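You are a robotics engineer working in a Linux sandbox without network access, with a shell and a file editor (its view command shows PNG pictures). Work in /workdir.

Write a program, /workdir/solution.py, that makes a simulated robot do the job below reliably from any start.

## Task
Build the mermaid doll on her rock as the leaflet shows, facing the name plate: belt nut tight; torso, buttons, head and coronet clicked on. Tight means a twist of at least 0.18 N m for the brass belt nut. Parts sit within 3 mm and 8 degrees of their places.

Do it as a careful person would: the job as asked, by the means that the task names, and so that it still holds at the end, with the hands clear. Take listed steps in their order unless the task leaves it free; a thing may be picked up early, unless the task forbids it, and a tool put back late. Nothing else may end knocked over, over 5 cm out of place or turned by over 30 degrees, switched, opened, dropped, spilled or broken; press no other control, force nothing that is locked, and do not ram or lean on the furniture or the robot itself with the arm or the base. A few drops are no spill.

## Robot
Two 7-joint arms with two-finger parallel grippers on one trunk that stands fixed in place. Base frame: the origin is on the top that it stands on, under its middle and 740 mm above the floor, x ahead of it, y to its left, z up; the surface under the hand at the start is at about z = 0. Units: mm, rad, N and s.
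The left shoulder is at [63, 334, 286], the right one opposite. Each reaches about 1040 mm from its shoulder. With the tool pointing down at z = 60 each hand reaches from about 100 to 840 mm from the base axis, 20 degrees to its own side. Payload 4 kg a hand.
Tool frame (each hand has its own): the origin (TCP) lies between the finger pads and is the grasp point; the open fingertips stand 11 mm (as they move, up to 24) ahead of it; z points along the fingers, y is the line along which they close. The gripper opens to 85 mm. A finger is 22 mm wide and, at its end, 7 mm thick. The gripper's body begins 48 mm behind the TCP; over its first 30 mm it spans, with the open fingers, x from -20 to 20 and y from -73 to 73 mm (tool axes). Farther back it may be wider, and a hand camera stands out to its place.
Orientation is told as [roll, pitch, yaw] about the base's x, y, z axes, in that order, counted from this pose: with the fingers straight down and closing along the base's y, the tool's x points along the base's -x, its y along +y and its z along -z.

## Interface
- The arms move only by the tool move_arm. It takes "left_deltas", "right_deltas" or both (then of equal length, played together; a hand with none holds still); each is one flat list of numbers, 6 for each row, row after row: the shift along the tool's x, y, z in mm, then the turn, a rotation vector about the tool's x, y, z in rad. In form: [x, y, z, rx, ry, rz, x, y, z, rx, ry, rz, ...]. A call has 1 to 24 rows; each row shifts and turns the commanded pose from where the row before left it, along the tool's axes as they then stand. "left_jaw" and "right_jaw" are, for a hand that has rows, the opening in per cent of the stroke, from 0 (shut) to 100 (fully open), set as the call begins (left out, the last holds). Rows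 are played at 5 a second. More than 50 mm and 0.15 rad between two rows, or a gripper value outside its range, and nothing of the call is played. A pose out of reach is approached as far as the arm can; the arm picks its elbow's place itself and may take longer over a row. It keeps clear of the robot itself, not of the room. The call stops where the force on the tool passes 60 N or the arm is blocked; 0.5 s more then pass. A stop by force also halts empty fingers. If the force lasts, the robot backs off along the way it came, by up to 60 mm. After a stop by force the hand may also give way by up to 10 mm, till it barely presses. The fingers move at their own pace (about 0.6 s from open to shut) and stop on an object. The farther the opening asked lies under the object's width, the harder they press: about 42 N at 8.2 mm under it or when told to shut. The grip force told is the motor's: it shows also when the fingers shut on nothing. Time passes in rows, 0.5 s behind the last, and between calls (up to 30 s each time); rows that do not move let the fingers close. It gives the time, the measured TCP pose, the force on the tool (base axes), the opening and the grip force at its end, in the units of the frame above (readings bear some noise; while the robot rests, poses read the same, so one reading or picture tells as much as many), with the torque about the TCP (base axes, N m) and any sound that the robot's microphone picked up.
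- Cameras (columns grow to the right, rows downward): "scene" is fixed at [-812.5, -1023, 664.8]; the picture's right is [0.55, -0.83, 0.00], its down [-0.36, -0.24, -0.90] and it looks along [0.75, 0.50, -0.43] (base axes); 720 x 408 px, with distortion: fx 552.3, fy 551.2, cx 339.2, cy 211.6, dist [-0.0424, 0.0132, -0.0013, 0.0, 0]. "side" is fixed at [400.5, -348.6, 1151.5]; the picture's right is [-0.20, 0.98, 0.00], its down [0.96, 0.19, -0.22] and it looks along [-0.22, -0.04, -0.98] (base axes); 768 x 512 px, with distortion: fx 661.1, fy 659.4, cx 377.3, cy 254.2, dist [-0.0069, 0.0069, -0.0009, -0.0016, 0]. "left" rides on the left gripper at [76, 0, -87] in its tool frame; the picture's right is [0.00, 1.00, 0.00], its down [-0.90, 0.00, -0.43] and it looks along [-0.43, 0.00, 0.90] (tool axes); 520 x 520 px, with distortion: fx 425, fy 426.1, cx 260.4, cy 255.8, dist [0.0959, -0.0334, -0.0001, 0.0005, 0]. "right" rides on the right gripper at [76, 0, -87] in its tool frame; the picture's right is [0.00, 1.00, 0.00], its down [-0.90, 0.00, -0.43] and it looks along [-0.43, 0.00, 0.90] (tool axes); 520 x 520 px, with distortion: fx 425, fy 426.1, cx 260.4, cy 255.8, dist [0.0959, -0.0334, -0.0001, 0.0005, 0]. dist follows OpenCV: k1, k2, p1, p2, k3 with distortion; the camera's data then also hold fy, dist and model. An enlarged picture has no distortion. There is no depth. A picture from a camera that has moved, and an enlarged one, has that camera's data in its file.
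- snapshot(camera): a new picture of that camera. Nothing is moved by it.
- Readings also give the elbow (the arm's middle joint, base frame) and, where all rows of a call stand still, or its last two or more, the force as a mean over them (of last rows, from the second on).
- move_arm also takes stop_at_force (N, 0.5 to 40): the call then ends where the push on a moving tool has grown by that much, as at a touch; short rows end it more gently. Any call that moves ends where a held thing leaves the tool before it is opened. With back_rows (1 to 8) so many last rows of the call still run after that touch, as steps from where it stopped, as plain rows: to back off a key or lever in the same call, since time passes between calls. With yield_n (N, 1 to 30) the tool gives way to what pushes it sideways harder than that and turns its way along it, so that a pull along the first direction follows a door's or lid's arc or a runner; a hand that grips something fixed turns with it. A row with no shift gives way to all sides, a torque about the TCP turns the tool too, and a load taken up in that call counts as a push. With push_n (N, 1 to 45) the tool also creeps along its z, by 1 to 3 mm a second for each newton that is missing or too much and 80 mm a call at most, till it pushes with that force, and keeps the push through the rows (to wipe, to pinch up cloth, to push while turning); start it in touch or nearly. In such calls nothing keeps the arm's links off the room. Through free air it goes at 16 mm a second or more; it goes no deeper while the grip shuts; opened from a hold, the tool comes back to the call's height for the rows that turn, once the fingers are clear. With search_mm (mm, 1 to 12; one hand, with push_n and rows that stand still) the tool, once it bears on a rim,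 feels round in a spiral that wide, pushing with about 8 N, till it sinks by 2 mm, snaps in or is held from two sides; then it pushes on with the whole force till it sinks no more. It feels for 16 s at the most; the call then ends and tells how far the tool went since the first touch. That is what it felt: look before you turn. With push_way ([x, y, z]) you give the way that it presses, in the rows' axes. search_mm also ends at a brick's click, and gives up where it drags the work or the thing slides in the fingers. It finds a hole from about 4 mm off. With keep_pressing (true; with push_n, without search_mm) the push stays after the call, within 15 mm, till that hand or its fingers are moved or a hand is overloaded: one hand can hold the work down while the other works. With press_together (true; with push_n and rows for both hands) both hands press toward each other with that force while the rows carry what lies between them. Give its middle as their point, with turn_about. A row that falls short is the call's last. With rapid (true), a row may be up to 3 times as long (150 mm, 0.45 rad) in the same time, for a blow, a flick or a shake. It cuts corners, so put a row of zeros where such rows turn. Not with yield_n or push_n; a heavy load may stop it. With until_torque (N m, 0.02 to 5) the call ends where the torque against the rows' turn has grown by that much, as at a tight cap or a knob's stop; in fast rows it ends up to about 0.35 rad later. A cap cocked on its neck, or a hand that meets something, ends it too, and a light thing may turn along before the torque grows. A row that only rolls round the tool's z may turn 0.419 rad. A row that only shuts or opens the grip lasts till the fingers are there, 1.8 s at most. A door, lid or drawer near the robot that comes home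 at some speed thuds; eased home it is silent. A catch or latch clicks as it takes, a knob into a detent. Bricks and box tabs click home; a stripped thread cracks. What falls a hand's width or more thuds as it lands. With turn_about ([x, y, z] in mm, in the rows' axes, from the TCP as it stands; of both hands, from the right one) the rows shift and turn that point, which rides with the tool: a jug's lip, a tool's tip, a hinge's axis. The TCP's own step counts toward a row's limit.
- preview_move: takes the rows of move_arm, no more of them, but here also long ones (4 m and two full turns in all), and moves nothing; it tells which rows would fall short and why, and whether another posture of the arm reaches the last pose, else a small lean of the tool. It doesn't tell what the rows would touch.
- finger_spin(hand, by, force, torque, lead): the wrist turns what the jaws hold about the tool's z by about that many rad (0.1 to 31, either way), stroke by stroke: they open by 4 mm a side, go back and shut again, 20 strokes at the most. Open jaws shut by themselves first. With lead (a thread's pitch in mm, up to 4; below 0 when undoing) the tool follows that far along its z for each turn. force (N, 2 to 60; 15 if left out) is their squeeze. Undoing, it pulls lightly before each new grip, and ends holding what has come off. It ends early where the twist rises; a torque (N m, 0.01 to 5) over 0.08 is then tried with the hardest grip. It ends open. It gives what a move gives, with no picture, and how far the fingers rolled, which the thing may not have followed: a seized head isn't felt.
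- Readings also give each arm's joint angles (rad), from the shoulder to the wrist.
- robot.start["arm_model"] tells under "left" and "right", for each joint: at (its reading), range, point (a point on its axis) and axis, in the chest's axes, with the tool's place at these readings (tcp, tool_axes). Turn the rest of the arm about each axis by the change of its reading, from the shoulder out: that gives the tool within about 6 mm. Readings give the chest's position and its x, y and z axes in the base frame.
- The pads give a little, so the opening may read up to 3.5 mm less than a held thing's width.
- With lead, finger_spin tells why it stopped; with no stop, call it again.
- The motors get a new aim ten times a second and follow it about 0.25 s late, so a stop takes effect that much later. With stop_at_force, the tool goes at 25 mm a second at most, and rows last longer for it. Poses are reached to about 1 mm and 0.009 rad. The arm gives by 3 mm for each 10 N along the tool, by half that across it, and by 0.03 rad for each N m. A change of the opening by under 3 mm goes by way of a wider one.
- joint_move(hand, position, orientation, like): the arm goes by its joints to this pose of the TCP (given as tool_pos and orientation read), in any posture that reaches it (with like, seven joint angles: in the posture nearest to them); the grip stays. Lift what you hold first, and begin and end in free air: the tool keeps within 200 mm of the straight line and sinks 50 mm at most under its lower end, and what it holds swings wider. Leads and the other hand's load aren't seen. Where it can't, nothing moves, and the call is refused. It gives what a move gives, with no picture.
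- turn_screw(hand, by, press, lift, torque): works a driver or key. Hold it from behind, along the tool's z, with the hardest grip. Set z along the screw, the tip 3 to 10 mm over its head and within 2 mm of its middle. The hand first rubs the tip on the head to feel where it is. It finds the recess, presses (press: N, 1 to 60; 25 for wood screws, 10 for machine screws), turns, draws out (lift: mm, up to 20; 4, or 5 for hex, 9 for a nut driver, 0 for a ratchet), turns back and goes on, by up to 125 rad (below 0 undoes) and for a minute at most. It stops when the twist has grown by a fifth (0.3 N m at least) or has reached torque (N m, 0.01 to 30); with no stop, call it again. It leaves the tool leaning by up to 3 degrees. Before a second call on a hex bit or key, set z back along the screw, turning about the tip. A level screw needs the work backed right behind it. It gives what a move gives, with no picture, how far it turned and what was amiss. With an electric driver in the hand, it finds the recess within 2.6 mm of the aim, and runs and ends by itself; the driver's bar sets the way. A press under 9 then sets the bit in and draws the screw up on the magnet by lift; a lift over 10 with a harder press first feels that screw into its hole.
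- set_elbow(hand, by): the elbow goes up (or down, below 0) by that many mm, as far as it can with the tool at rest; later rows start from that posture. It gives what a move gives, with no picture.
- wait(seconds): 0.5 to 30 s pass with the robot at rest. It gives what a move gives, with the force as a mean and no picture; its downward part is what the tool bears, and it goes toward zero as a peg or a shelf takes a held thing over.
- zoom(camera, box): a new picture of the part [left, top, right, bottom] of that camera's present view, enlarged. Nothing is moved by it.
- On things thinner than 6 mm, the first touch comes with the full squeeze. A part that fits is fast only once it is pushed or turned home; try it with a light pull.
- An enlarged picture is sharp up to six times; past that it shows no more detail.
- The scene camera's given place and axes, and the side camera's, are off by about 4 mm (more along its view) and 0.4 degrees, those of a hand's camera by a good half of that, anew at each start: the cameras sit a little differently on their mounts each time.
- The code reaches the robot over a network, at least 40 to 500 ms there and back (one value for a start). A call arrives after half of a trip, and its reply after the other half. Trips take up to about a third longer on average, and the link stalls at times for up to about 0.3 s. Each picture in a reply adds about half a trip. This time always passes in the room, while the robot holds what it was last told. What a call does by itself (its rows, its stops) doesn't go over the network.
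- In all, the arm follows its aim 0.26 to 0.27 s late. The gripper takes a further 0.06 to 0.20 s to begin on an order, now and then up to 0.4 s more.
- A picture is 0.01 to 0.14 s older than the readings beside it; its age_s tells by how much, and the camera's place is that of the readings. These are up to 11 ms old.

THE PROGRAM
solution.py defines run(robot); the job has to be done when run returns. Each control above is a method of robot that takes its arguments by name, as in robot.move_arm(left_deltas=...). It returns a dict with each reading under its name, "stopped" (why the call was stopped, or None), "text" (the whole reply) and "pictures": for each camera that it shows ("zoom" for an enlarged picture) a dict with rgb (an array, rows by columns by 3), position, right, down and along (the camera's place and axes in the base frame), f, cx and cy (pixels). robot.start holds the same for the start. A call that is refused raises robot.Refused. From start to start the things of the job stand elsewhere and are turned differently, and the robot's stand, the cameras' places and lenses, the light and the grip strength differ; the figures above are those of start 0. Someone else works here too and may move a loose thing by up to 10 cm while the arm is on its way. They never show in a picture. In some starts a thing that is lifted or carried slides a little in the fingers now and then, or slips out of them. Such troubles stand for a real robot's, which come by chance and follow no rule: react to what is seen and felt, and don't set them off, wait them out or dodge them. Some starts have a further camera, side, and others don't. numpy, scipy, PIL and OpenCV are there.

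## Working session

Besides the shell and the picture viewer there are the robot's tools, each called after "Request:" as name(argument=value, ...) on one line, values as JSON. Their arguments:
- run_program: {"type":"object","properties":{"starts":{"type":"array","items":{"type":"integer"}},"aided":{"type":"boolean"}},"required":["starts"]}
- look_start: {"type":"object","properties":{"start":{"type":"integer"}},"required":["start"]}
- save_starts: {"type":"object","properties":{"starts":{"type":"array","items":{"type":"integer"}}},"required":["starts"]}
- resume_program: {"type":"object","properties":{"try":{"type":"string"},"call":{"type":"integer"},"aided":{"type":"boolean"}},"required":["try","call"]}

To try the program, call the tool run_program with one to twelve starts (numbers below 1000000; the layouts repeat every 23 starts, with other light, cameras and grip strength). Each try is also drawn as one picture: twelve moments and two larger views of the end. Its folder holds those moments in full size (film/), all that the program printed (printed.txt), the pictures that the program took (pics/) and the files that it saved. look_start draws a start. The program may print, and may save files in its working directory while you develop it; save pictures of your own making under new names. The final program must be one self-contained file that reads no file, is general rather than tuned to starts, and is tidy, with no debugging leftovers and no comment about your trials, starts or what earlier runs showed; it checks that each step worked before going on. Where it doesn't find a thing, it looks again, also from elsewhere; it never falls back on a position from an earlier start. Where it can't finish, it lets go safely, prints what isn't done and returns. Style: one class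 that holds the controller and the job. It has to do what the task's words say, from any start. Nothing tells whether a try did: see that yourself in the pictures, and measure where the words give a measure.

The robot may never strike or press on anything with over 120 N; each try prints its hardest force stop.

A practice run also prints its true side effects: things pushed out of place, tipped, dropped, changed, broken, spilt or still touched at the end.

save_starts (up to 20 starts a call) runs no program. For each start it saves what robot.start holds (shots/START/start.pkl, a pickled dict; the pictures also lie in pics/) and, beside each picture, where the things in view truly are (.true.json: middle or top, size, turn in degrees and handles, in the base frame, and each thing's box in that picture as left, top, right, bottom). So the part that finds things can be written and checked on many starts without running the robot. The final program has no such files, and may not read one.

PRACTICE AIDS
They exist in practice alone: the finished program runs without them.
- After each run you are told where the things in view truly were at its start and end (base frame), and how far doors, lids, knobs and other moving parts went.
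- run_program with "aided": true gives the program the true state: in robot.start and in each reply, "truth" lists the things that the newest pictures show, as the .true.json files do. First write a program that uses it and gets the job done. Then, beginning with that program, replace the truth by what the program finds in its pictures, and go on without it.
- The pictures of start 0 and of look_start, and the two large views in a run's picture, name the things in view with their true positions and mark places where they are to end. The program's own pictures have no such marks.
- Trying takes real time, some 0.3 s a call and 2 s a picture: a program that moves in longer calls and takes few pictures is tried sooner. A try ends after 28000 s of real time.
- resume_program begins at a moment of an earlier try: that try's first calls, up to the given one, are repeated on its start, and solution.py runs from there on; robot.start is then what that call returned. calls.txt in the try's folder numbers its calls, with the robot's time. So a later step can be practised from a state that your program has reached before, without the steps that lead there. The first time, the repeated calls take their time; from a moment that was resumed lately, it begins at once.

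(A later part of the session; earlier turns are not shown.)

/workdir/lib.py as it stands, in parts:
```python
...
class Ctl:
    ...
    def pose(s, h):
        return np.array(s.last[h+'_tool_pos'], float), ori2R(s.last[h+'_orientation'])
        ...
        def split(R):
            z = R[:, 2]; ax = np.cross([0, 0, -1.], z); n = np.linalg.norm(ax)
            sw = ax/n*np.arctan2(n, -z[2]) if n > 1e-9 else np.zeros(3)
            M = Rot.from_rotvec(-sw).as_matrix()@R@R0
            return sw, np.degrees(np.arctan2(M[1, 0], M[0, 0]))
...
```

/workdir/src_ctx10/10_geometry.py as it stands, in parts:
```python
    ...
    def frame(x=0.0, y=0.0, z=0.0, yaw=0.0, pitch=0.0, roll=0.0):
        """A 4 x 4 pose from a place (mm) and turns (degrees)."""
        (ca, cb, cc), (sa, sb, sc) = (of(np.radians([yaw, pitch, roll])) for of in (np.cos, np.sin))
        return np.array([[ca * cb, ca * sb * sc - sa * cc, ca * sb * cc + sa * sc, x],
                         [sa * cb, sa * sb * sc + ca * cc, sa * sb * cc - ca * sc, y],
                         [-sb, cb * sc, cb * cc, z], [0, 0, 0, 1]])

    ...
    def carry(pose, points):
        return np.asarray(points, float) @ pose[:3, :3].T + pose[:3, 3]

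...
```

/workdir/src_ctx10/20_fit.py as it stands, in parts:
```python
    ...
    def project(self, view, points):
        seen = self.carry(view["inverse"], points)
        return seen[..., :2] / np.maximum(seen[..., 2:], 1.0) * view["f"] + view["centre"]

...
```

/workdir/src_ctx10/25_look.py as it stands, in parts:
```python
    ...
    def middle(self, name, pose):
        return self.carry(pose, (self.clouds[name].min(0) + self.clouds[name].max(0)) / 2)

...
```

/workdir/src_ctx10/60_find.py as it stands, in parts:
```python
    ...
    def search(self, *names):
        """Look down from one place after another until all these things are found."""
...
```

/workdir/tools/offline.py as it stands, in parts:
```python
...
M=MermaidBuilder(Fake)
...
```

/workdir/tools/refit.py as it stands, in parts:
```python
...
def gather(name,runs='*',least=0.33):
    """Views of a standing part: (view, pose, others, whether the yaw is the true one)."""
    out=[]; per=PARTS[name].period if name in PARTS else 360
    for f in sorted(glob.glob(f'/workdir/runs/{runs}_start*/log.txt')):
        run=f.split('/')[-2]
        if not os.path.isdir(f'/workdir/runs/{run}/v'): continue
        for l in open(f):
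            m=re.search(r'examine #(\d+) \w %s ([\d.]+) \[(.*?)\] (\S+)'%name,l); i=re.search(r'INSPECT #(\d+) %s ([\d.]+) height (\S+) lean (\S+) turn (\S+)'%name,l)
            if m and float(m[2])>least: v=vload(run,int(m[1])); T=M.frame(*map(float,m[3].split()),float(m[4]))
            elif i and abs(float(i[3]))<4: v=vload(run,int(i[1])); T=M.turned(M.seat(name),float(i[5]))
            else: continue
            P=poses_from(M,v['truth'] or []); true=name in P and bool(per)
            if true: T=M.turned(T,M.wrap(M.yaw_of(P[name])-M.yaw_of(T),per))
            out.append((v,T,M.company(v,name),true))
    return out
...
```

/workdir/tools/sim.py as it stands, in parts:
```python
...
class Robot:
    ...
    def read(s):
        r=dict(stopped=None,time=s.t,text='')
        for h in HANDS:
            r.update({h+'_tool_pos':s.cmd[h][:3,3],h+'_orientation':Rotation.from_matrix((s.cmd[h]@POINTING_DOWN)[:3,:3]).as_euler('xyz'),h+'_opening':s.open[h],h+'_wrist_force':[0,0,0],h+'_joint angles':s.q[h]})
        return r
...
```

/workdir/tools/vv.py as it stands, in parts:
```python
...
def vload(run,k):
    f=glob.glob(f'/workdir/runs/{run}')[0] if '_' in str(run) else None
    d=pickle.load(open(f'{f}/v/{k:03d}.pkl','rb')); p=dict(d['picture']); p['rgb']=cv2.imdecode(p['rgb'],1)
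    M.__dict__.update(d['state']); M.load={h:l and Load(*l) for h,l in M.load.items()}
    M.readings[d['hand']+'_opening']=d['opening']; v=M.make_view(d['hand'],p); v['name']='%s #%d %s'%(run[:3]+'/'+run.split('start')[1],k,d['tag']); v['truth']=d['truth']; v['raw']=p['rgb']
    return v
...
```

```bash
cd /workdir; grep -H "LYING" runs/02[567]_*/log.txt | grep -E "urchin|frill|nut|button|green|coronet|necklace" | sed -E 's/runs\///; s/\/log.txt//' | cut -c1-200
```

```text
026_start10:[134 342s]  LYING #49-52 right button [291.2  69.7  36.6] lean 90 [25.1 24.1 26.1 25.3 26.3 25.5] cpu 7 []
026_start10:[156 413s]  LYING #54-57 right button [319.4  60.7  36.7] lean 93 [29.  27.6 28.1 14.8 25.  24.4] cpu 8 []
026_start10:[186 494s]  LYING #62-65 right button [272.1 288.5   5.2] lean 0 [75.1 48.7 37.  28.1 33.9 21.1] cpu 6 []
026_start10:[231 619s]  LYING #73-75 left button [253.5  19.3  33.1] lean 0 [80.4 53.7 40.6 29.  53.  20.5] cpu 5 []
026_start10:[272 712s]  LYING #83-87 necklace [233.9 -30.    4.1] lean 172 [37.1 31.5 24.5 20.5 23.2 21.9] cpu 11 [([233.0, -29.0, 8.0], -104.0, [27.0, 27.0, 7.0])]
026_start16:[237 629s]  LYING #89-90 coronet none [ 0.   9.  18.5 19.9 13.6 11.9] cpu 6 []
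026_start16:[247 667s]  LYING #91-95 coronet [305.3 197.8   7.1] lean 0 [30.9 24.8 31.  28.9 23.4 26.1] cpu 12 []
026_start18:[144 357s]  LYING #48-51 nut [350.2 272.    6. ] lean 0 [35.  35.4 34.9 27.7 28.6 28.9] cpu 10 [([350.0, 271.0, 6.0], 175.0, [28.0, 28.0, 12.0])]
026_start6:[253 743s]  LYING #85-89 urchin [477.9  74.   12.9] lean 10 [70.  70.  60.7 59.2 37.4 20.7] cpu 8 [([479.0, 74.0, 12.0], -112.0, [30.0, 30.0, 19.0])]
026_start8:[312 899s]  LYING #96-100 urchin [ 473.2 -168.7    8.5] lean 176 [58.  57.5 56.5 42.6 46.1 41.2] cpu 7 [([473.0, -168.0, 10.0], -152.0, [30.0, 30.0, 19.0])]
026_start8:[327 944s]  LYING #103-105 urchin [ 474.1 -168.4    5.5] lean 173 [56.9 55.5 29.  32.6 30.5 30.4] cpu 5 [([473.0, -168.0, 10.0], -152.0, [30.0, 30.0, 19.0])]
026_start8:[354 1016s]  LYING #110-113 urchin [  18.2 -153.9   12.6] lean 102 [29.1 24.8 15.  23.7 15.2 23. ] cpu 7 [([18.0, -154.0, 15.0], 96.0, [30.0, 30.0, 19.0])]
026_start8:[384 1112s]  LYING #118-120 urchin [  67.4 -159.9    9.5] lean 0 [50.6 34.4 41.  23.1 40.4 22.7] cpu 6 [([68.0, -159.0, 10.0], -34.0, [30.0, 30.0, 19.0])]
026_start8:[397 1136s]  LYING #123-127 urchin [  67.6 -160.3    9.5] lean 0 [43.1 25.9 41.5 24.9 10.8 24.1] cpu 7 [([68.0, -159.0, 10.0], -34.0, [30.0, 30.0, 19.0])]
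026_start8:[410 1159s]  LYING #130-134 urchin [  67.7 -160.     9.5] lean 0 [52.9 36.9 43.2 26.3 41.7 24.6] cpu 7 [([68.0, -159.0, 10.0], -34.0, [30.0, 30.0, 19.0])]
026_start8:[424 1185s]  LYING #137-140 urchin [  67.6 -160.4    9.5] lean 0 [42.3 27.2 41.9 25.3  3.9  9.5] cpu 6 [([68.0, -159.0, 10.0], -34.0, [30.0, 30.0, 19.0])]
026_start9:[262 654s]  LYING #92-96 green tail section [300.8 136.1  40. ] lean 0 [22.8 17.3  8.6  9.3  7.3  8.1] cpu 7 [([302.0, 137.0, 40.0], -109.0, [54.0, 54.0, 24.0])]
026_start9:[290 713s]  LYING #106-106 green tail section none [77.5 77.7 56.8  5.4  5.4  4.3] cpu 2 [([278.0, 101.0, 64.0], -99.0, [54.0, 54.0, 24.0])]
026_start9:[295 727s]  LYING #107-109 green tail section [276.7  95.   58.5] lean 62 [20.5 25.9 35.5 34.9 16.6 24.4] cpu 5 [([278.0, 101.0, 64.0], -99.0, [54.0, 54.0, 24.0])]
026_start9:[312 778s]  LYING #112-114 green tail section none [20.3 27.1 25.1 30.   8.2  8. ] cpu 7 [([278.0, 101.0, 64.0], -99.0, [54.0, 54.0, 24.0])]
026_start9:[323 825s]  LYING #115-118 green tail section [275.5  96.3  63.6] lean 80 [16.3 21.   7.3 23.9  7.  14. ] cpu 9 [([278.0, 101.0, 64.0], -99.0, [54.0, 54.0, 24.0])]
026_start9:[337 865s]  LYING #121-123 green tail section [278.7 103.1  65.9] lean 61 [21.7 23.1 20.9 34.7  6.4  5.3] cpu 7 [([278.0, 101.0, 64.0], -99.0, [54.0, 54.0, 24.0])]
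026_start9:[348 894s]  LYING #126-126 green tail section none [ 6.4  5.3 38.3 39.  38.2 30.1] cpu 3 [([278.0, 101.0, 64.0], -99.0, [54.0, 54.0, 24.0])]
026_start9:[351 902s]  LYING #127-127 green tail section none [ 6.4  5.3 38.3 39.  38.2 30.1] cpu 3 [([278.0, 101.0, 64.0], -99.0, [54.0, 54.0, 24.0])]
026_start9:[358 926s]  LYING #128-130 green tail section [278.4 102.8  66.1] lean 63 [21.5 21.3  8.1  7.9  6.5  6.5] cpu 7 [([278.0, 101.0, 64.0], -99.0, [54.0, 54.0, 24.0])]
026_start9:[370 958s]  LYING #133-133 green tail section none [ 6.5 38.3 39.4 38.8 14.8 30.2] cpu 3 [([278.0, 101.0, 64.0], -99.0, [54.0, 54.0, 24.0])]
026_start9:[373 967s]  LYING #134-134 green tail section none [ 6.5 38.3 39.4 38.8 14.8 30.2] cpu 3 [([278.0, 101.0, 64.0], -99.0, [54.0, 54.0, 24.0])]
026_start9:[376 978s]  LYING #135-135 green tail section none [ 6.5 38.3 39.4 38.8 14.8 30.2] cpu 4 [([278.0, 101.0, 64.0], -99.0, [54.0, 54.0, 24.0])]
026_start9:[379 990s]  LYING #136-136 green tail section none [ 6.5 38.3 39.4 38.8 14.8 30.2] cpu 4 [([278.0, 101.0, 64.0], -99.0, [54.0, 54.0, 24.0])]
026_start9:[381 997s]  LYING #137-137 green tail section none [ 6.5 38.3 39.4 38.8 14.8 30.2] cpu 4 [([278.0, 101.0, 64.0], -99.0, [54.0, 54.0, 24.0])]
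026_start9:[388 1018s]  LYING #138-141 green tail section [278.3  97.6  62.7] lean 67 [25.2 26.1 35.6 37.9 22.3 24.7] cpu 7 [([278.0, 101.0, 64.0], -99.0, [54.0, 54.0, 24.0])]
026_start9:[422 1106s]  LYING #147-151 frill [461.9 303.4   5. ] lean 0 [14.4 12.7 13.2 16.6 11.3 10.6] cpu 6 [([463.0, 303.0, 5.0], -107.0, [57.0, 57.0, 10.0])]
026_start9:[453 1161s]  LYING #161-165 frill none [11.6 26.7 14.6 18.8  8.3 10.4] cpu 7 [([279.0, 101.0, 81.0], -100.0, [57.0, 57.0, 10.0])]
026_start9:[463 1188s]  LYING #166-170 frill none [ 8.7  8.6  9.6 10.   6.2  5.7] cpu 8 [([279.0, 101.0, 81.0], -100.0, [57.0, 57.0, 10.0])]
026_start9:[470 1205s]  LYING #171-175 frill none [27.6 23.8 14.9 17.5  4.7  6.2] cpu 9 [([279.0, 101.0, 81.0], -100.0, [57.0, 57.0, 10.0])]
026_start9:[474 1216s]  LYING #176-176 frill none [27.6 23.8 14.9 17.5  4.7  6.2] cpu 3 [([279.0, 101.0, 81.0], -100.0, [57.0, 57.0, 10.0])]
026_start9:[476 1221s]  LYING #177-177 frill none [27.6 23.8 14.9 17.5  4.7  6.2] cpu 3 [([279.0, 101.0, 81.0], -100.0, [57.0, 57.0, 10.0])]
026_start9:[484 1246s]  LYING #178-182 frill [283.2 103.3  62.1] lean 71 [24.3 28.7 38.2 39.3 13.5 16.4] cpu 8 [([279.0, 101.0, 81.0], -100.0, [57.0, 57.0, 10.0])]
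026_start9:[501 1293s]  LYING #184-188 frill none [18.5 20.9 18.7 22.5  9.6 11.6] cpu 8 [([279.0, 101.0, 81.0], -100.0, [57.0, 57.0, 10.0])]
026_start9:[513 1341s]  LYING #189-193 frill [276.2  77.6  35.2] lean 20 [27.2 28.6 15.2 15.3  8.2  8.2] cpu 7 [([279.0, 101.0, 81.0], -100.0, [57.0, 57.0, 10.0])]
027_start230:[404 836s]  LYING #127-131 frill [ 375.3 -236.1    5. ] lean 0 [71.2 67.  63.9 71.5 71.4 72. ] cpu 6 [([375.0, -237.0, 5.0], -24.0, [57.0, 57.0, 10.0])]
027_start239:[66 170s]  LYING #27-29 urchin [643.1 335.    9.5] lean 169 [55.7 57.8 58.1 59.  55.1 56.1] cpu 6 [([644.0, 334.0, 10.0], -106.0, [30.0, 30.0, 19.0])]
027_start239:[101 256s]  LYING #34-38 urchin [   2.9 -177.7    9.7] lean 176 [56.3 57.3 58.  55.  53.  56.7] cpu 9 [([3.0, -178.0, 10.0], -99.0, [30.0, 30.0, 19.0])]
027_start243:[347 770s]  LYING #121-123 nut [463.5 386.    6. ] lean 0 [56.7 44.2 46.4 49.4 61.9 62.7] cpu 9 [([462.0, 386.0, 6.0], -133.0, [28.0, 28.0, 12.0])]
```

```bash
cd /workdir; grep -E "examine.*(frill|nut|urchin)" runs/027_start2{30,43,39,38,41}/log.txt | cut -c1-110 | head -50; python3 tools/vv.py 6 260 027_start230 128-133 027_start239 28-29 35-38 026_start9 148-151 027_start243 122-123 026_start18 49-51 026_start8 99-100 105
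```

```text
runs/027_start230/log.txt:[31 68s]  examine #12 r urchin 0.57 [ 436.1 -130.3   -0. ] -0 d [ 1.5  0.2 -0.  -0. 
runs/027_start230/log.txt:[40 68s]  examine #21 r frill 0.76 [ 428.  -225.8    0. ] -0 d [ 1.3 -0.7  0.   0.  
runs/027_start230/log.txt:[41 68s]  examine #22 r nut 0.67 [ 354.9 -134.1   -0. ] -0 d [ 0.6 -0.3 -0.   0.  -0
runs/027_start230/log.txt:[67 150s]  examine #29 r urchin 0.50 [ 434.5 -130.1   -0. ] -0 d [-1.5  0.2  0.  -0.
runs/027_start230/log.txt:[69 153s]  examine #30 r urchin 0.47 [ 434.8 -130.8   -0. ] -0 d [ 0.3 -0.7  0.   0.
runs/027_start230/log.txt:[388 812s]  examine #124 r frill 0.70 [ 426.6 -226.2    0. ] 0 d [-1.3 -0.4  0.   0.
runs/027_start230/log.txt:[390 816s]  examine #125 r frill 0.70 [ 426.9 -226.     0. ] 0 d [0.2 0.2 0.  0.  0.
runs/027_start230/log.txt:[406 842s]  examine #132 r frill 0.64 [ 374.8 -235.6    0. ] -0 d [-0.5  0.5  0.   0
runs/027_start230/log.txt:[408 845s]  examine #133 r frill 0.64 [ 374.6 -235.     0. ] -0 d [-0.2  0.6  0.   0
runs/027_start230/log.txt:[660 1194s]  examine #217 r frill 0.66 [ 365.9 -258.6    0. ] 75 d [-0.7 -3.2  0.  -
runs/027_start230/log.txt:[662 1197s]  examine #218 r frill 0.65 [ 366.2 -258.1    0. ] 75 d [ 0.5 -0.1  0.  -
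runs/027_start243/log.txt:[21 59s]  examine #8 l urchin 0.45 [568.9 399.   -0. ] 0 d [ 1.7  2.4 -0.  -0.   0. 
runs/027_start243/log.txt:[30 59s]  examine #17 l frill 0.76 [493.8 332.6   0. ] 0 d [-0.4 -0.5  0.  -0.  -0. 
runs/027_start243/log.txt:[31 59s]  examine #18 l nut 0.59 [415.5 423.4  -0. ] 0 d [-0.2 -0.  -0.   0.  -0.   
runs/027_start243/log.txt:[56 154s]  examine #25 l urchin 0.58 [569.4 399.4  -0. ] 0 d [ 0.5  0.4  0.  -0.  -0
runs/027_start243/log.txt:[58 158s]  examine #26 l urchin 0.61 [569.5 399.5   0. ] 0 d [ 0.1  0.   0.  -0.   0
runs/027_start243/log.txt:[306 688s]  examine #108 l frill 0.72 [494.1 332.2   0. ] 0 d [ 0.3 -0.4  0.   0.   
runs/027_start243/log.txt:[308 692s]  examine #109 l frill 0.72 [494.3 331.9   0. ] 0 d [ 0.2 -0.3  0.   0.   
runs/027_start243/log.txt:[331 736s]  examine #118 l nut 0.68 [416.5 423.3  -0. ] 0 d [ 1.  -0.1 -0.  -0.   0.
runs/027_start243/log.txt:[333 740s]  examine #119 l nut 0.80 [416.4 423.2  -0. ] 0 d [-0.1 -0.1 -0.  -0.   0.
runs/027_start243/log.txt:[349 775s]  examine #124 l nut 0.69 [463.1 386.2  -0. ] 2 d [-0.3  0.2 -0.  -0.  -0.
runs/027_start243/log.txt:[351 779s]  examine #125 l nut 0.79 [463.2 386.   -0. ] 2 d [ 0.1 -0.2  0.  -0.   0.
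runs/027_start239/log.txt:[21 54s]  examine #8 l urchin 0.46 [569.2 393.   -0. ] -0 d [ 1.7 -1.7 -0.   0.   0.
runs/027_start239/log.txt:[30 54s]  examine #17 l frill 0.77 [496.5 336.6   0. ] -0 d [ 0.3  0.5  0.  -0.  -0.
runs/027_start239/log.txt:[31 54s]  examine #18 l nut 0.60 [416.6 424.1  -0. ] 0 d [ 0.2  0.5 -0.   0.  -0.   
runs/027_start239/log.txt:[56 140s]  examine #25 l urchin 0.62 [569.1 393.3  -0. ] -0 d [-0.1  0.3  0.  -0.  -
runs/027_start239/log.txt:[58 143s]  examine #26 l urchin 0.02 [568.4 392.2  -0. ] -0 d [-0.7 -1.  -0.  -0.   
runs/027_start239/log.txt:[70 179s]  examine #30 l urchin 0.43 [643.5 336.2  18.9] -176 d [ 1.5 -1.2  0.   1. 
runs/027_start239/log.txt:[72 182s]  examine #31 l urchin 0.51 [643.  336.1  19.1] -146 d [ 0.5 -0.   0.2 -1.7
runs/027_start239/log.txt:[112 298s]  examine #39 l urchin 0.38 [   3.  -179.4   19.4] 38 d [ 0.5  1.7  0.2  0
runs/027_start239/log.txt:[114 301s]  examine #40 l urchin 0.28 [   3.5 -179.    19.4] 156 d [ 0.7 -0.1  0.  -
runs/027_start238/log.txt:[29 64s]  examine #12 r urchin 0.44 [ 483.2 -157.4   -0. ] 0 d [ 1.1  1.7 -0.  -0.  
runs/027_start238/log.txt:[38 64s]  examine #21 r frill 0.77 [ 429.6 -228.4    0. ] 0 d [ 0.3 -1.2  0.   0.  -
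runs/027_start238/log.txt:[39 64s]  examine #22 r nut 0.69 [ 377.1 -109.7   -0. ] -0 d [ 1.2 -0.  -0.   0.  -0
runs/027_start238/log.txt:[66 154s]  examine #29 r urchin 0.47 [ 482.8 -157.1   -0. ] 0 d [-0.4  0.3  0.  -0. 
runs/027_start238/log.txt:[68 158s]  examine #30 r urchin 0.47 [ 482.6 -157.4    0. ] 0 d [-0.2 -0.3  0.   0. 
runs/027_start238/log.txt:[356 783s]  examine #118 r frill 0.72 [ 428.7 -228.7    0. ] 0 d [-0.9 -0.4  0.   0.
runs/027_start238/log.txt:[358 787s]  examine #119 r frill 0.69 [ 428.5 -228.7    0. ] 0 d [-0.2 -0.   0.   0.
runs/027_start238/log.txt:[384 832s]  examine #127 r nut 0.69 [ 376.4 -110.4   -0. ] -0 d [-0.7 -0.7  0.   0. 
runs/027_start238/log.txt:[386 836s]  examine #128 r nut 0.84 [ 376.4 -110.4   -0. ] 0 d [ 0.1 -0.  -0.  -0.  
runs/027_start241/log.txt:[21 65s]  examine #8 l urchin 0.44 [527.5 401.   -0. ] 0 d [ 0.7  2.2 -0.   0.   0. 
runs/027_start241/log.txt:[30 65s]  examine #17 l frill 0.77 [444.9 348.3   0. ] 0 d [-1.1 -0.9  0.  -0.  -0. 
runs/027_start241/log.txt:[31 65s]  examine #18 l nut 0.61 [414.7 423.8  -0. ] 0 d [-0.7  0.2 -0.   0.  -0.   
runs/027_start241/log.txt:[56 152s]  examine #25 l urchin 0.60 [527.9 400.7  -0. ] 0 d [ 0.4 -0.3  0.  -0.  -0
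runs/027_start241/log.txt:[58 155s]  examine #26 l urchin 0.66 [527.8 400.8   0. ] 0 d [-0.1  0.1  0.   0.   0
runs/027_start241/log.txt:[330 699s]  examine #112 l frill 0.75 [445.2 347.7   0. ] 0 d [ 0.3 -0.6  0.   0.  -
runs/027_start241/log.txt:[332 703s]  examine #113 l frill 0.75 [445.3 347.8   0. ] 0 d [ 0.1  0.1  0.   0.  -
runs/027_start241/log.txt:[358 746s]  examine #121 l nut 0.73 [415.6 423.2  -0. ] 0 d [ 0.9 -0.7 -0.  -0.  -0.
runs/027_start241/log.txt:[360 750s]  examine #122 l nut 0.82 [415.6 423.4  -0. ] 0 d [-0.   0.3 -0.  -0.   0.
```

View /tmp/g.png

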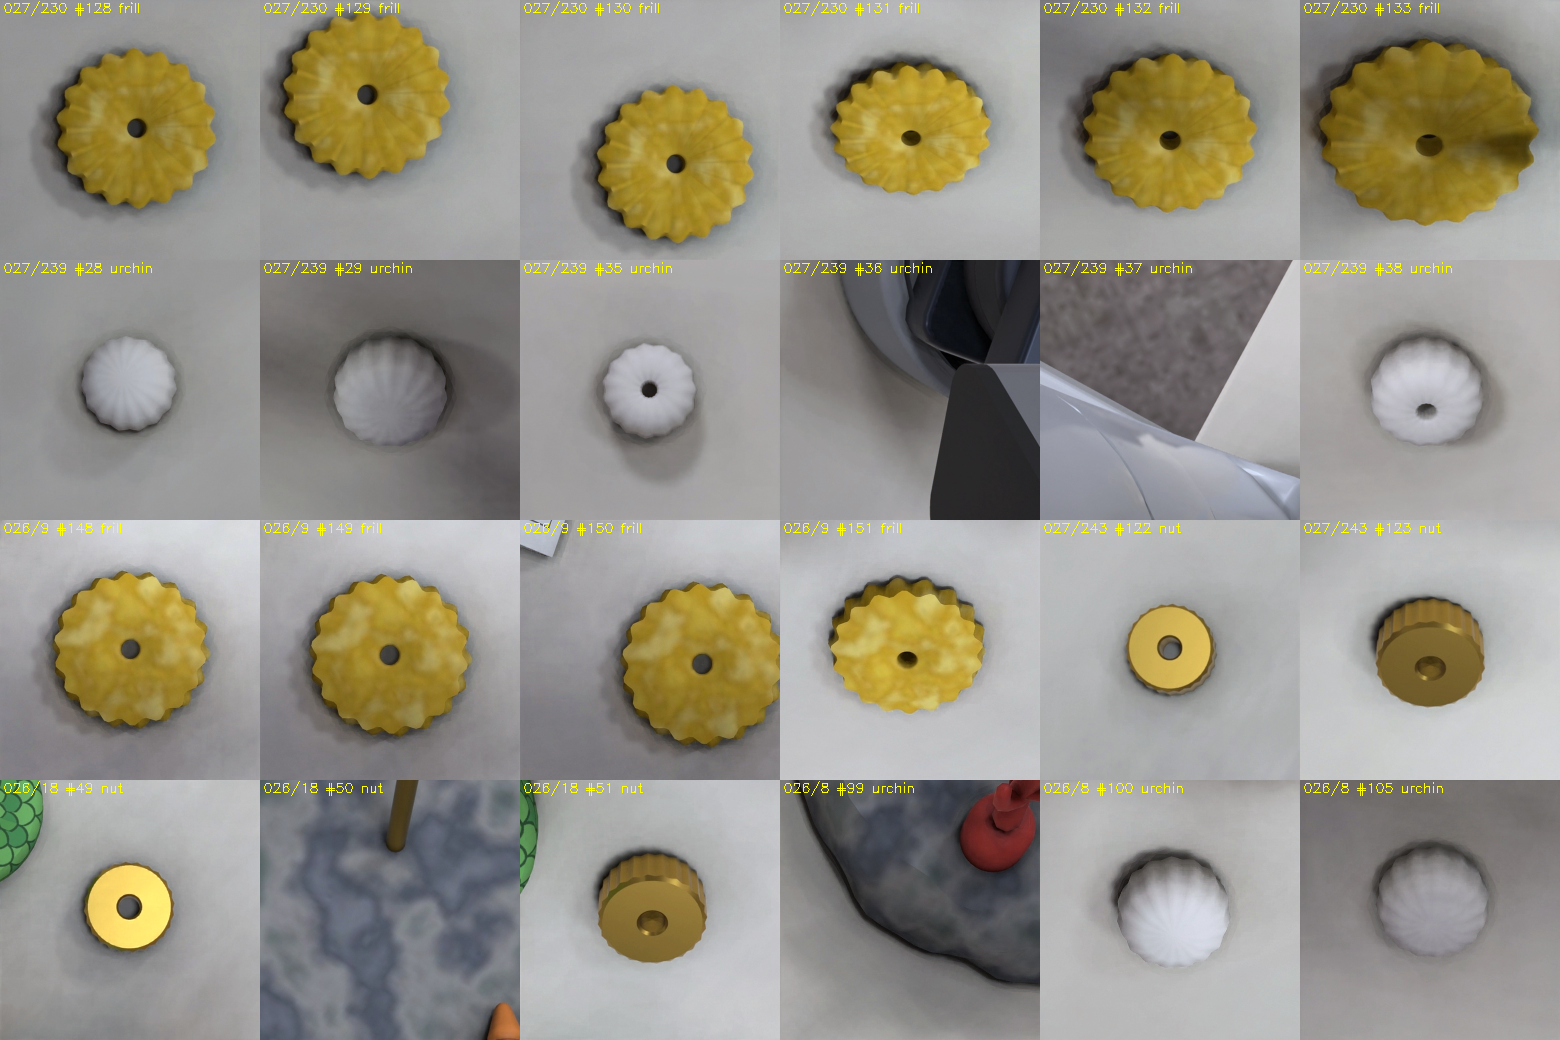

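```bash
cd /workdir; python3 tools/vv.py 5 310 027_start243 18 118-119 124-125 027_start238 22 127-128 027_start241 121-122 027_start243 120 126 122-123 026_start18 51
```

```text
(no output)
```

View /tmp/g.png

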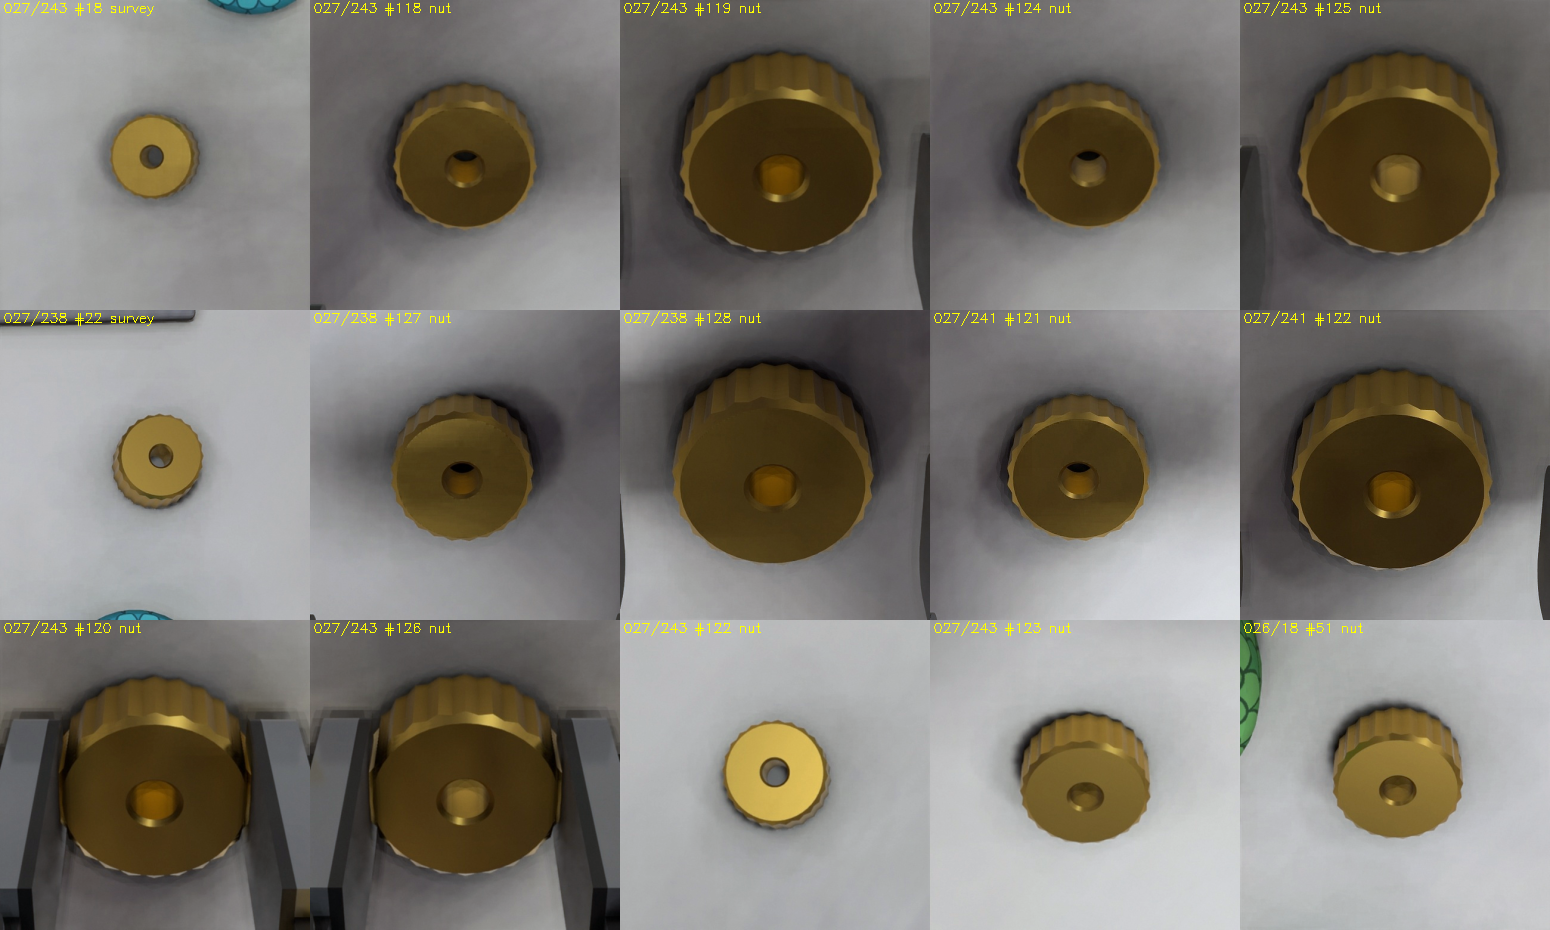

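```bash
cd /workdir; cat > tools/endcue.py <<'EOF'
from vv import *
import re
np.set_printoptions(precision=2,suppress=True,linewidth=200)
def shades(v,pose,radii,z,n=120):
    t=np.linspace(0,2*np.pi,n,endpoint=False)
    pts=np.stack([np.outer(radii,np.cos(t)),np.outer(radii,np.sin(t)),np.full((len(radii),n),z)],-1)
    px=M.project(v,M.carry(pose,pts)).astype(np.float32)
    g=cv2.GaussianBlur(v['rgb'].mean(-1),(0,0),1.5)
    return np.log(cv2.remap(g,px[...,0],px[...,1],cv2.INTER_LINEAR,borderMode=cv2.BORDER_REPLICATE)+0.03)
def cue(v,name,pose):
    H=M.clouds[name][:,2].max()
    s=v['pose'][:3,3]-M.middle(name,pose); facing=pose[:3,2]@s/np.linalg.norm(s)
    if name=='urchin':
        a=shades(v,pose,np.arange(0,7,0.5),H); return facing,np.median(a[-3:])-a.min(),np.percentile(a[-3:],10)-a[:-3].min()
    out=[]
    for rr in (np.arange(14,19),np.arange(19,24),np.arange(21,25)):
        a=shades(v,pose,rr,H); F=np.abs(np.fft.rfft(a.mean(0)))/60; out+=[F[20]*100,F[20]/np.mean(F[np.r_[14:19,22:27]])]
    return (facing,*out)
res={}
for f in sorted(glob.glob('/workdir/runs/02[67]_*/log.txt')):
    run=f.split('/')[-2]
    for l in open(f):
        m=re.search(r'examine #(\d+) . (urchin|frill) ([\d.]+) \[([^\]]*)\]',l)
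        if not m or float(m[3])<0.25: continue
        p=[float(x) for x in m[4].split()]; 
        v=vload(run,int(m[1])); res.setdefault(m[2],[]).append((run,int(m[1]),p[2],cue(v,m[2],M.frame(p[0],p[1],0))))
for run,k,n,p in [('027_start230',k,'frill',(375.3,-236.1)) for k in (128,130,131)]+[('026_start9',k,'frill',(461.9,303.4)) for k in (148,151)]+[('027_start239',k,'urchin',(2.9,-177.7)) for k in (35,38)]+[('027_start239',k,'urchin',(643.1,335)) for k in (28,29)]:
    v=vload(run,k); print(n,run,k,np.array(cue(v,n,M.frame(*p,0))))
for n,r in res.items():
    print(n,len(r))
    for x in sorted(r,key=lambda x:-x[3][-1 if n=='urchin' else 3])[:14]: print('  ',x[:3],np.array(x[3]))
EOF
cd tools; time python3 endcue.py; cd ..; ./ld 026_start18 'LYING #48' | head -12
```

```text
frill 027_start230 128 [0.99 0.26 0.53 0.16 0.24 0.46 0.55]
frill 027_start230 130 [0.99 0.23 0.44 0.15 0.22 0.34 0.4 ]
frill 027_start230 131 [0.8  0.08 0.16 0.67 0.94 1.18 1.5 ]
frill 026_start9 148 [1.   0.75 2.43 0.25 0.26 0.51 0.55]
frill 026_start9 151 [0.8  0.79 2.29 0.19 0.22 0.23 0.23]
urchin 027_start239 35 [1.   1.82 1.8 ]
urchin 027_start239 38 [0.8  1.27 1.26]
urchin 027_start239 28 [ 0.97  0.08 -0.  ]
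urchin 027_start239 29 [0.81 0.15 0.01]
urchin 64
   ('027_start239', 39, 19.4) [0.58 1.2  1.12]
   ('027_start239', 40, 19.4) [0.24 0.53 0.33]
   ('027_start232', 30, 0.0) [0.73 0.22 0.09]
   ('027_start251', 26, -0.0) [0.93 0.14 0.06]
   ('027_start243', 26, 0.0) [0.84 0.23 0.06]
   ('027_start241', 26, 0.0) [0.83 0.24 0.06]
   ('026_start8', 94, 0.0) [0.73 0.16 0.05]
   ('026_start8', 107, 15.6) [0.83 0.22 0.05]
   ('026_start8', 114, 14.1) [0.95 0.09 0.05]
   ('026_start8', 115, 14.1) [0.9  0.08 0.05]
   ('027_start244', 26, 0.0) [0.85 0.16 0.04]
   ('027_start241', 25, -0.0) [0.91 0.14 0.03]
   ('026_start8', 106, 15.1) [0.92 0.18 0.03]
   ('027_start250', 30, 0.0) [0.73 0.12 0.03]
frill 49
   ('026_start9', 183, 60.9) [0.75 0.84 0.79 2.51 1.95 2.79 2.5 ]
   ('027_start230', 218, 0.0) [0.82 0.66 1.   1.41 1.84 1.63 1.78]
   ('027_start230', 133, 0.0) [0.82 0.32 0.52 1.25 1.42 1.65 1.49]
   ('027_start230', 217, 0.0) [0.91 0.64 1.11 0.95 1.38 0.97 1.34]
   ('027_start230', 132, 0.0) [0.91 0.05 0.08 0.94 1.26 1.63 2.04]
   ('027_start230', 125, 0.0) [0.83 0.84 2.23 0.78 0.77 0.93 0.84]
   ('026_start9', 145, 0.0) [0.84 0.85 2.18 0.51 0.55 0.28 0.28]
   ('027_start233', 110, 0.0) [0.85 0.71 1.94 0.46 0.45 0.34 0.31]
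   ('027_start238', 119, 0.0) [0.83 0.69 1.95 0.45 0.48 0.81 0.77]
   ('027_start249', 112, 0.0) [0.84 0.9  2.23 0.4  0.35 0.32 0.25]
   ('027_start16', 159, 0.0) [0.82 1.13 3.09 0.39 0.39 0.27 0.25]
   ('027_start250', 121, 0.0) [0.84 0.82 2.2  0.39 0.37 0.76 0.64]
   ('027_start251', 110, 0.0) [0.84 0.7  2.18 0.29 0.27 0.31 0.27]
   ('027_start241', 113, 0.0) [0.82 0.6  1.37 0.25 0.25 0.15 0.13]
[144 357s] LYING #48-51 nut [350.2 272. 6. ] lean 0 [35. 35.4 34.9 27.7 28.6 28.9] cpu 10 [([350, 271, 6], 175)]
[144 357s] grasp nut right cost 8 tilt -0 w 28 lean 0
[158 393s] SET_DOWN nut
[165 417s] set [105.4 160 0 ] lean 0 True
[165 417s] Setback: ONLY
[166 418s] == torso
[166 418s] grasp torso right cost 4 tilt 0 w 30 lean 0
[176 436s] DROP torso at [296.1 -39. 149.9] True
[186 484s] LYING #59-63 torso [295.6 -33.4 39.8] lean 0 [30.8 30.4 19.2 26.6 12.7 12. ] cpu 44 []
[186 484s] grasp torso right cost 4 tilt -0 w 30 lean 0
[203 516s] lower 0.4
[204 518s] ['press'] row 9: FORCE {'heard': 'snap'} F [-0.5 -0.5 0.6] w 28.7 z 216.8
real	0m3.190s
user	0m3.549s
sys	0m0.116s
```

```bash
cd /workdir/tools; python3 - <<'EOF'
s=open('endcue.py').read()
s=s.replace("""    for rr in (np.arange(14,19),np.arange(19,24),np.arange(21,25)):
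        a=shades(v,pose,rr,H); F=np.abs(np.fft.rfft(a.mean(0)))/60; out+=[F[20]*100,F[20]/np.mean(F[np.r_[14:19,22:27]])]
""","""    for rr in (np.arange(14,22),np.arange(17,23)):
        a=shades(v,pose,rr,H,180); F=np.abs(np.fft.rfft(a.mean(0)))/90; out+=[np.linalg.norm(F[28:70])*100,np.linalg.norm(F[3:14])*100,np.linalg.norm(F[28:70])/np.linalg.norm(F[3:14]),F[18]*100]
    b=shades(v,pose,np.arange(8,23),H,180); out+=[np.linalg.norm(np.abs(np.fft.rfft(b))[:,3:14],axis=1).mean()/0.9]
""").replace("else 3])[:14]","else 3])[:14]+sorted(r,key=lambda x:x[3][-1])[:8]").replace("(urchin|frill)","(frill)")
open('endcue.py','w').write(s)
EOF
python3 endcue.py | grep -v urchin
```

```text
frill 027_start230 128 [0.99 1.47 4.67 0.31 0.72 1.89 4.18 0.45 0.88 6.71]
frill 027_start230 130 [0.99 1.43 4.65 0.31 0.71 1.83 4.19 0.44 0.89 6.62]
frill 027_start230 131 [0.8  1.28 4.49 0.28 0.47 1.66 4.08 0.41 0.83 6.31]
frill 026_start9 148 [1.   0.44 6.86 0.06 0.2  0.67 7.53 0.09 0.16 7.7 ]
frill 026_start9 151 [0.8  0.35 6.67 0.05 0.56 0.56 7.41 0.08 0.72 7.57]
frill 49
   ('027_start230', 217, 0.0) [0.91 1.54 5.27 0.29 0.81 1.97 4.78 0.41 0.9  6.86]
   ('027_start230', 218, 0.0) [0.82 1.69 6.29 0.27 0.97 2.21 7.91 0.28 0.93 7.76]
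   ('027_start230', 132, 0.0) [0.91 1.43 5.62 0.25 0.4  1.98 5.69 0.35 0.61 7.06]
   ('026_start9', 183, 60.9) [ 0.75  3.33 14.05  0.24  1.64  4.01 12.83  0.31  1.54 19.95]
   ('027_start230', 133, 0.0) [ 0.82  1.31 14.44  0.09  0.6   1.94 17.55  0.11  0.27 12.21]
   ('027_start244', 116, 0.0) [0.84 0.62 7.46 0.08 0.55 0.84 9.59 0.09 0.59 9.14]
   ('027_start238', 118, 0.0) [0.91 0.43 5.63 0.08 0.37 0.65 6.5  0.1  0.63 7.21]
   ('027_start249', 111, 0.0) [0.91 0.43 5.58 0.08 0.5  0.64 5.98 0.11 0.57 7.81]
   ('027_start16', 17, 0.0) [0.93 0.43 6.22 0.07 0.1  0.66 6.64 0.1  0.07 7.38]
   ('027_start244', 17, 0.0) [0.96 0.41 5.93 0.07 0.27 0.62 6.15 0.1  0.35 7.17]
   ('026_start9', 17, 0.0) [0.94 0.43 6.4  0.07 0.17 0.65 6.64 0.1  0.27 7.43]
   ('026_start9', 152, 0.0) [0.91 0.41 6.19 0.07 0.54 0.73 7.   0.1  0.62 7.67]
   ('027_start250', 120, 0.0) [0.92 0.4  6.02 0.07 0.38 0.65 6.65 0.1  0.48 7.53]
   ('026_start18', 17, 0.0) [0.95 0.42 6.41 0.07 0.17 0.65 6.61 0.1  0.22 7.31]
   ('026_start10', 17, 0.0) [0.94 0.35 5.94 0.06 0.16 0.56 6.26 0.09 0.25 6.86]
   ('027_start230', 217, 0.0) [0.91 1.54 5.27 0.29 0.81 1.97 4.78 0.41 0.9  6.86]
   ('027_start239', 17, 0.0) [0.94 0.36 6.14 0.06 0.14 0.57 6.4  0.09 0.21 7.05]
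   ('027_start230', 132, 0.0) [0.91 1.43 5.62 0.25 0.4  1.98 5.69 0.35 0.61 7.06]
   ('027_start243', 17, 0.0) [0.94 0.37 6.15 0.06 0.16 0.59 6.34 0.09 0.22 7.06]
   ('027_start232', 21, 0.0) [0.96 0.35 6.14 0.06 0.16 0.59 6.53 0.09 0.22 7.13]
   ('027_start244', 17, 0.0) [0.96 0.41 5.93 0.07 0.27 0.62 6.15 0.1  0.35 7.17]
   ('027_start238', 21, 0.0) [0.94 0.35 6.18 0.06 0.22 0.57 6.51 0.09 0.21 7.17]
```

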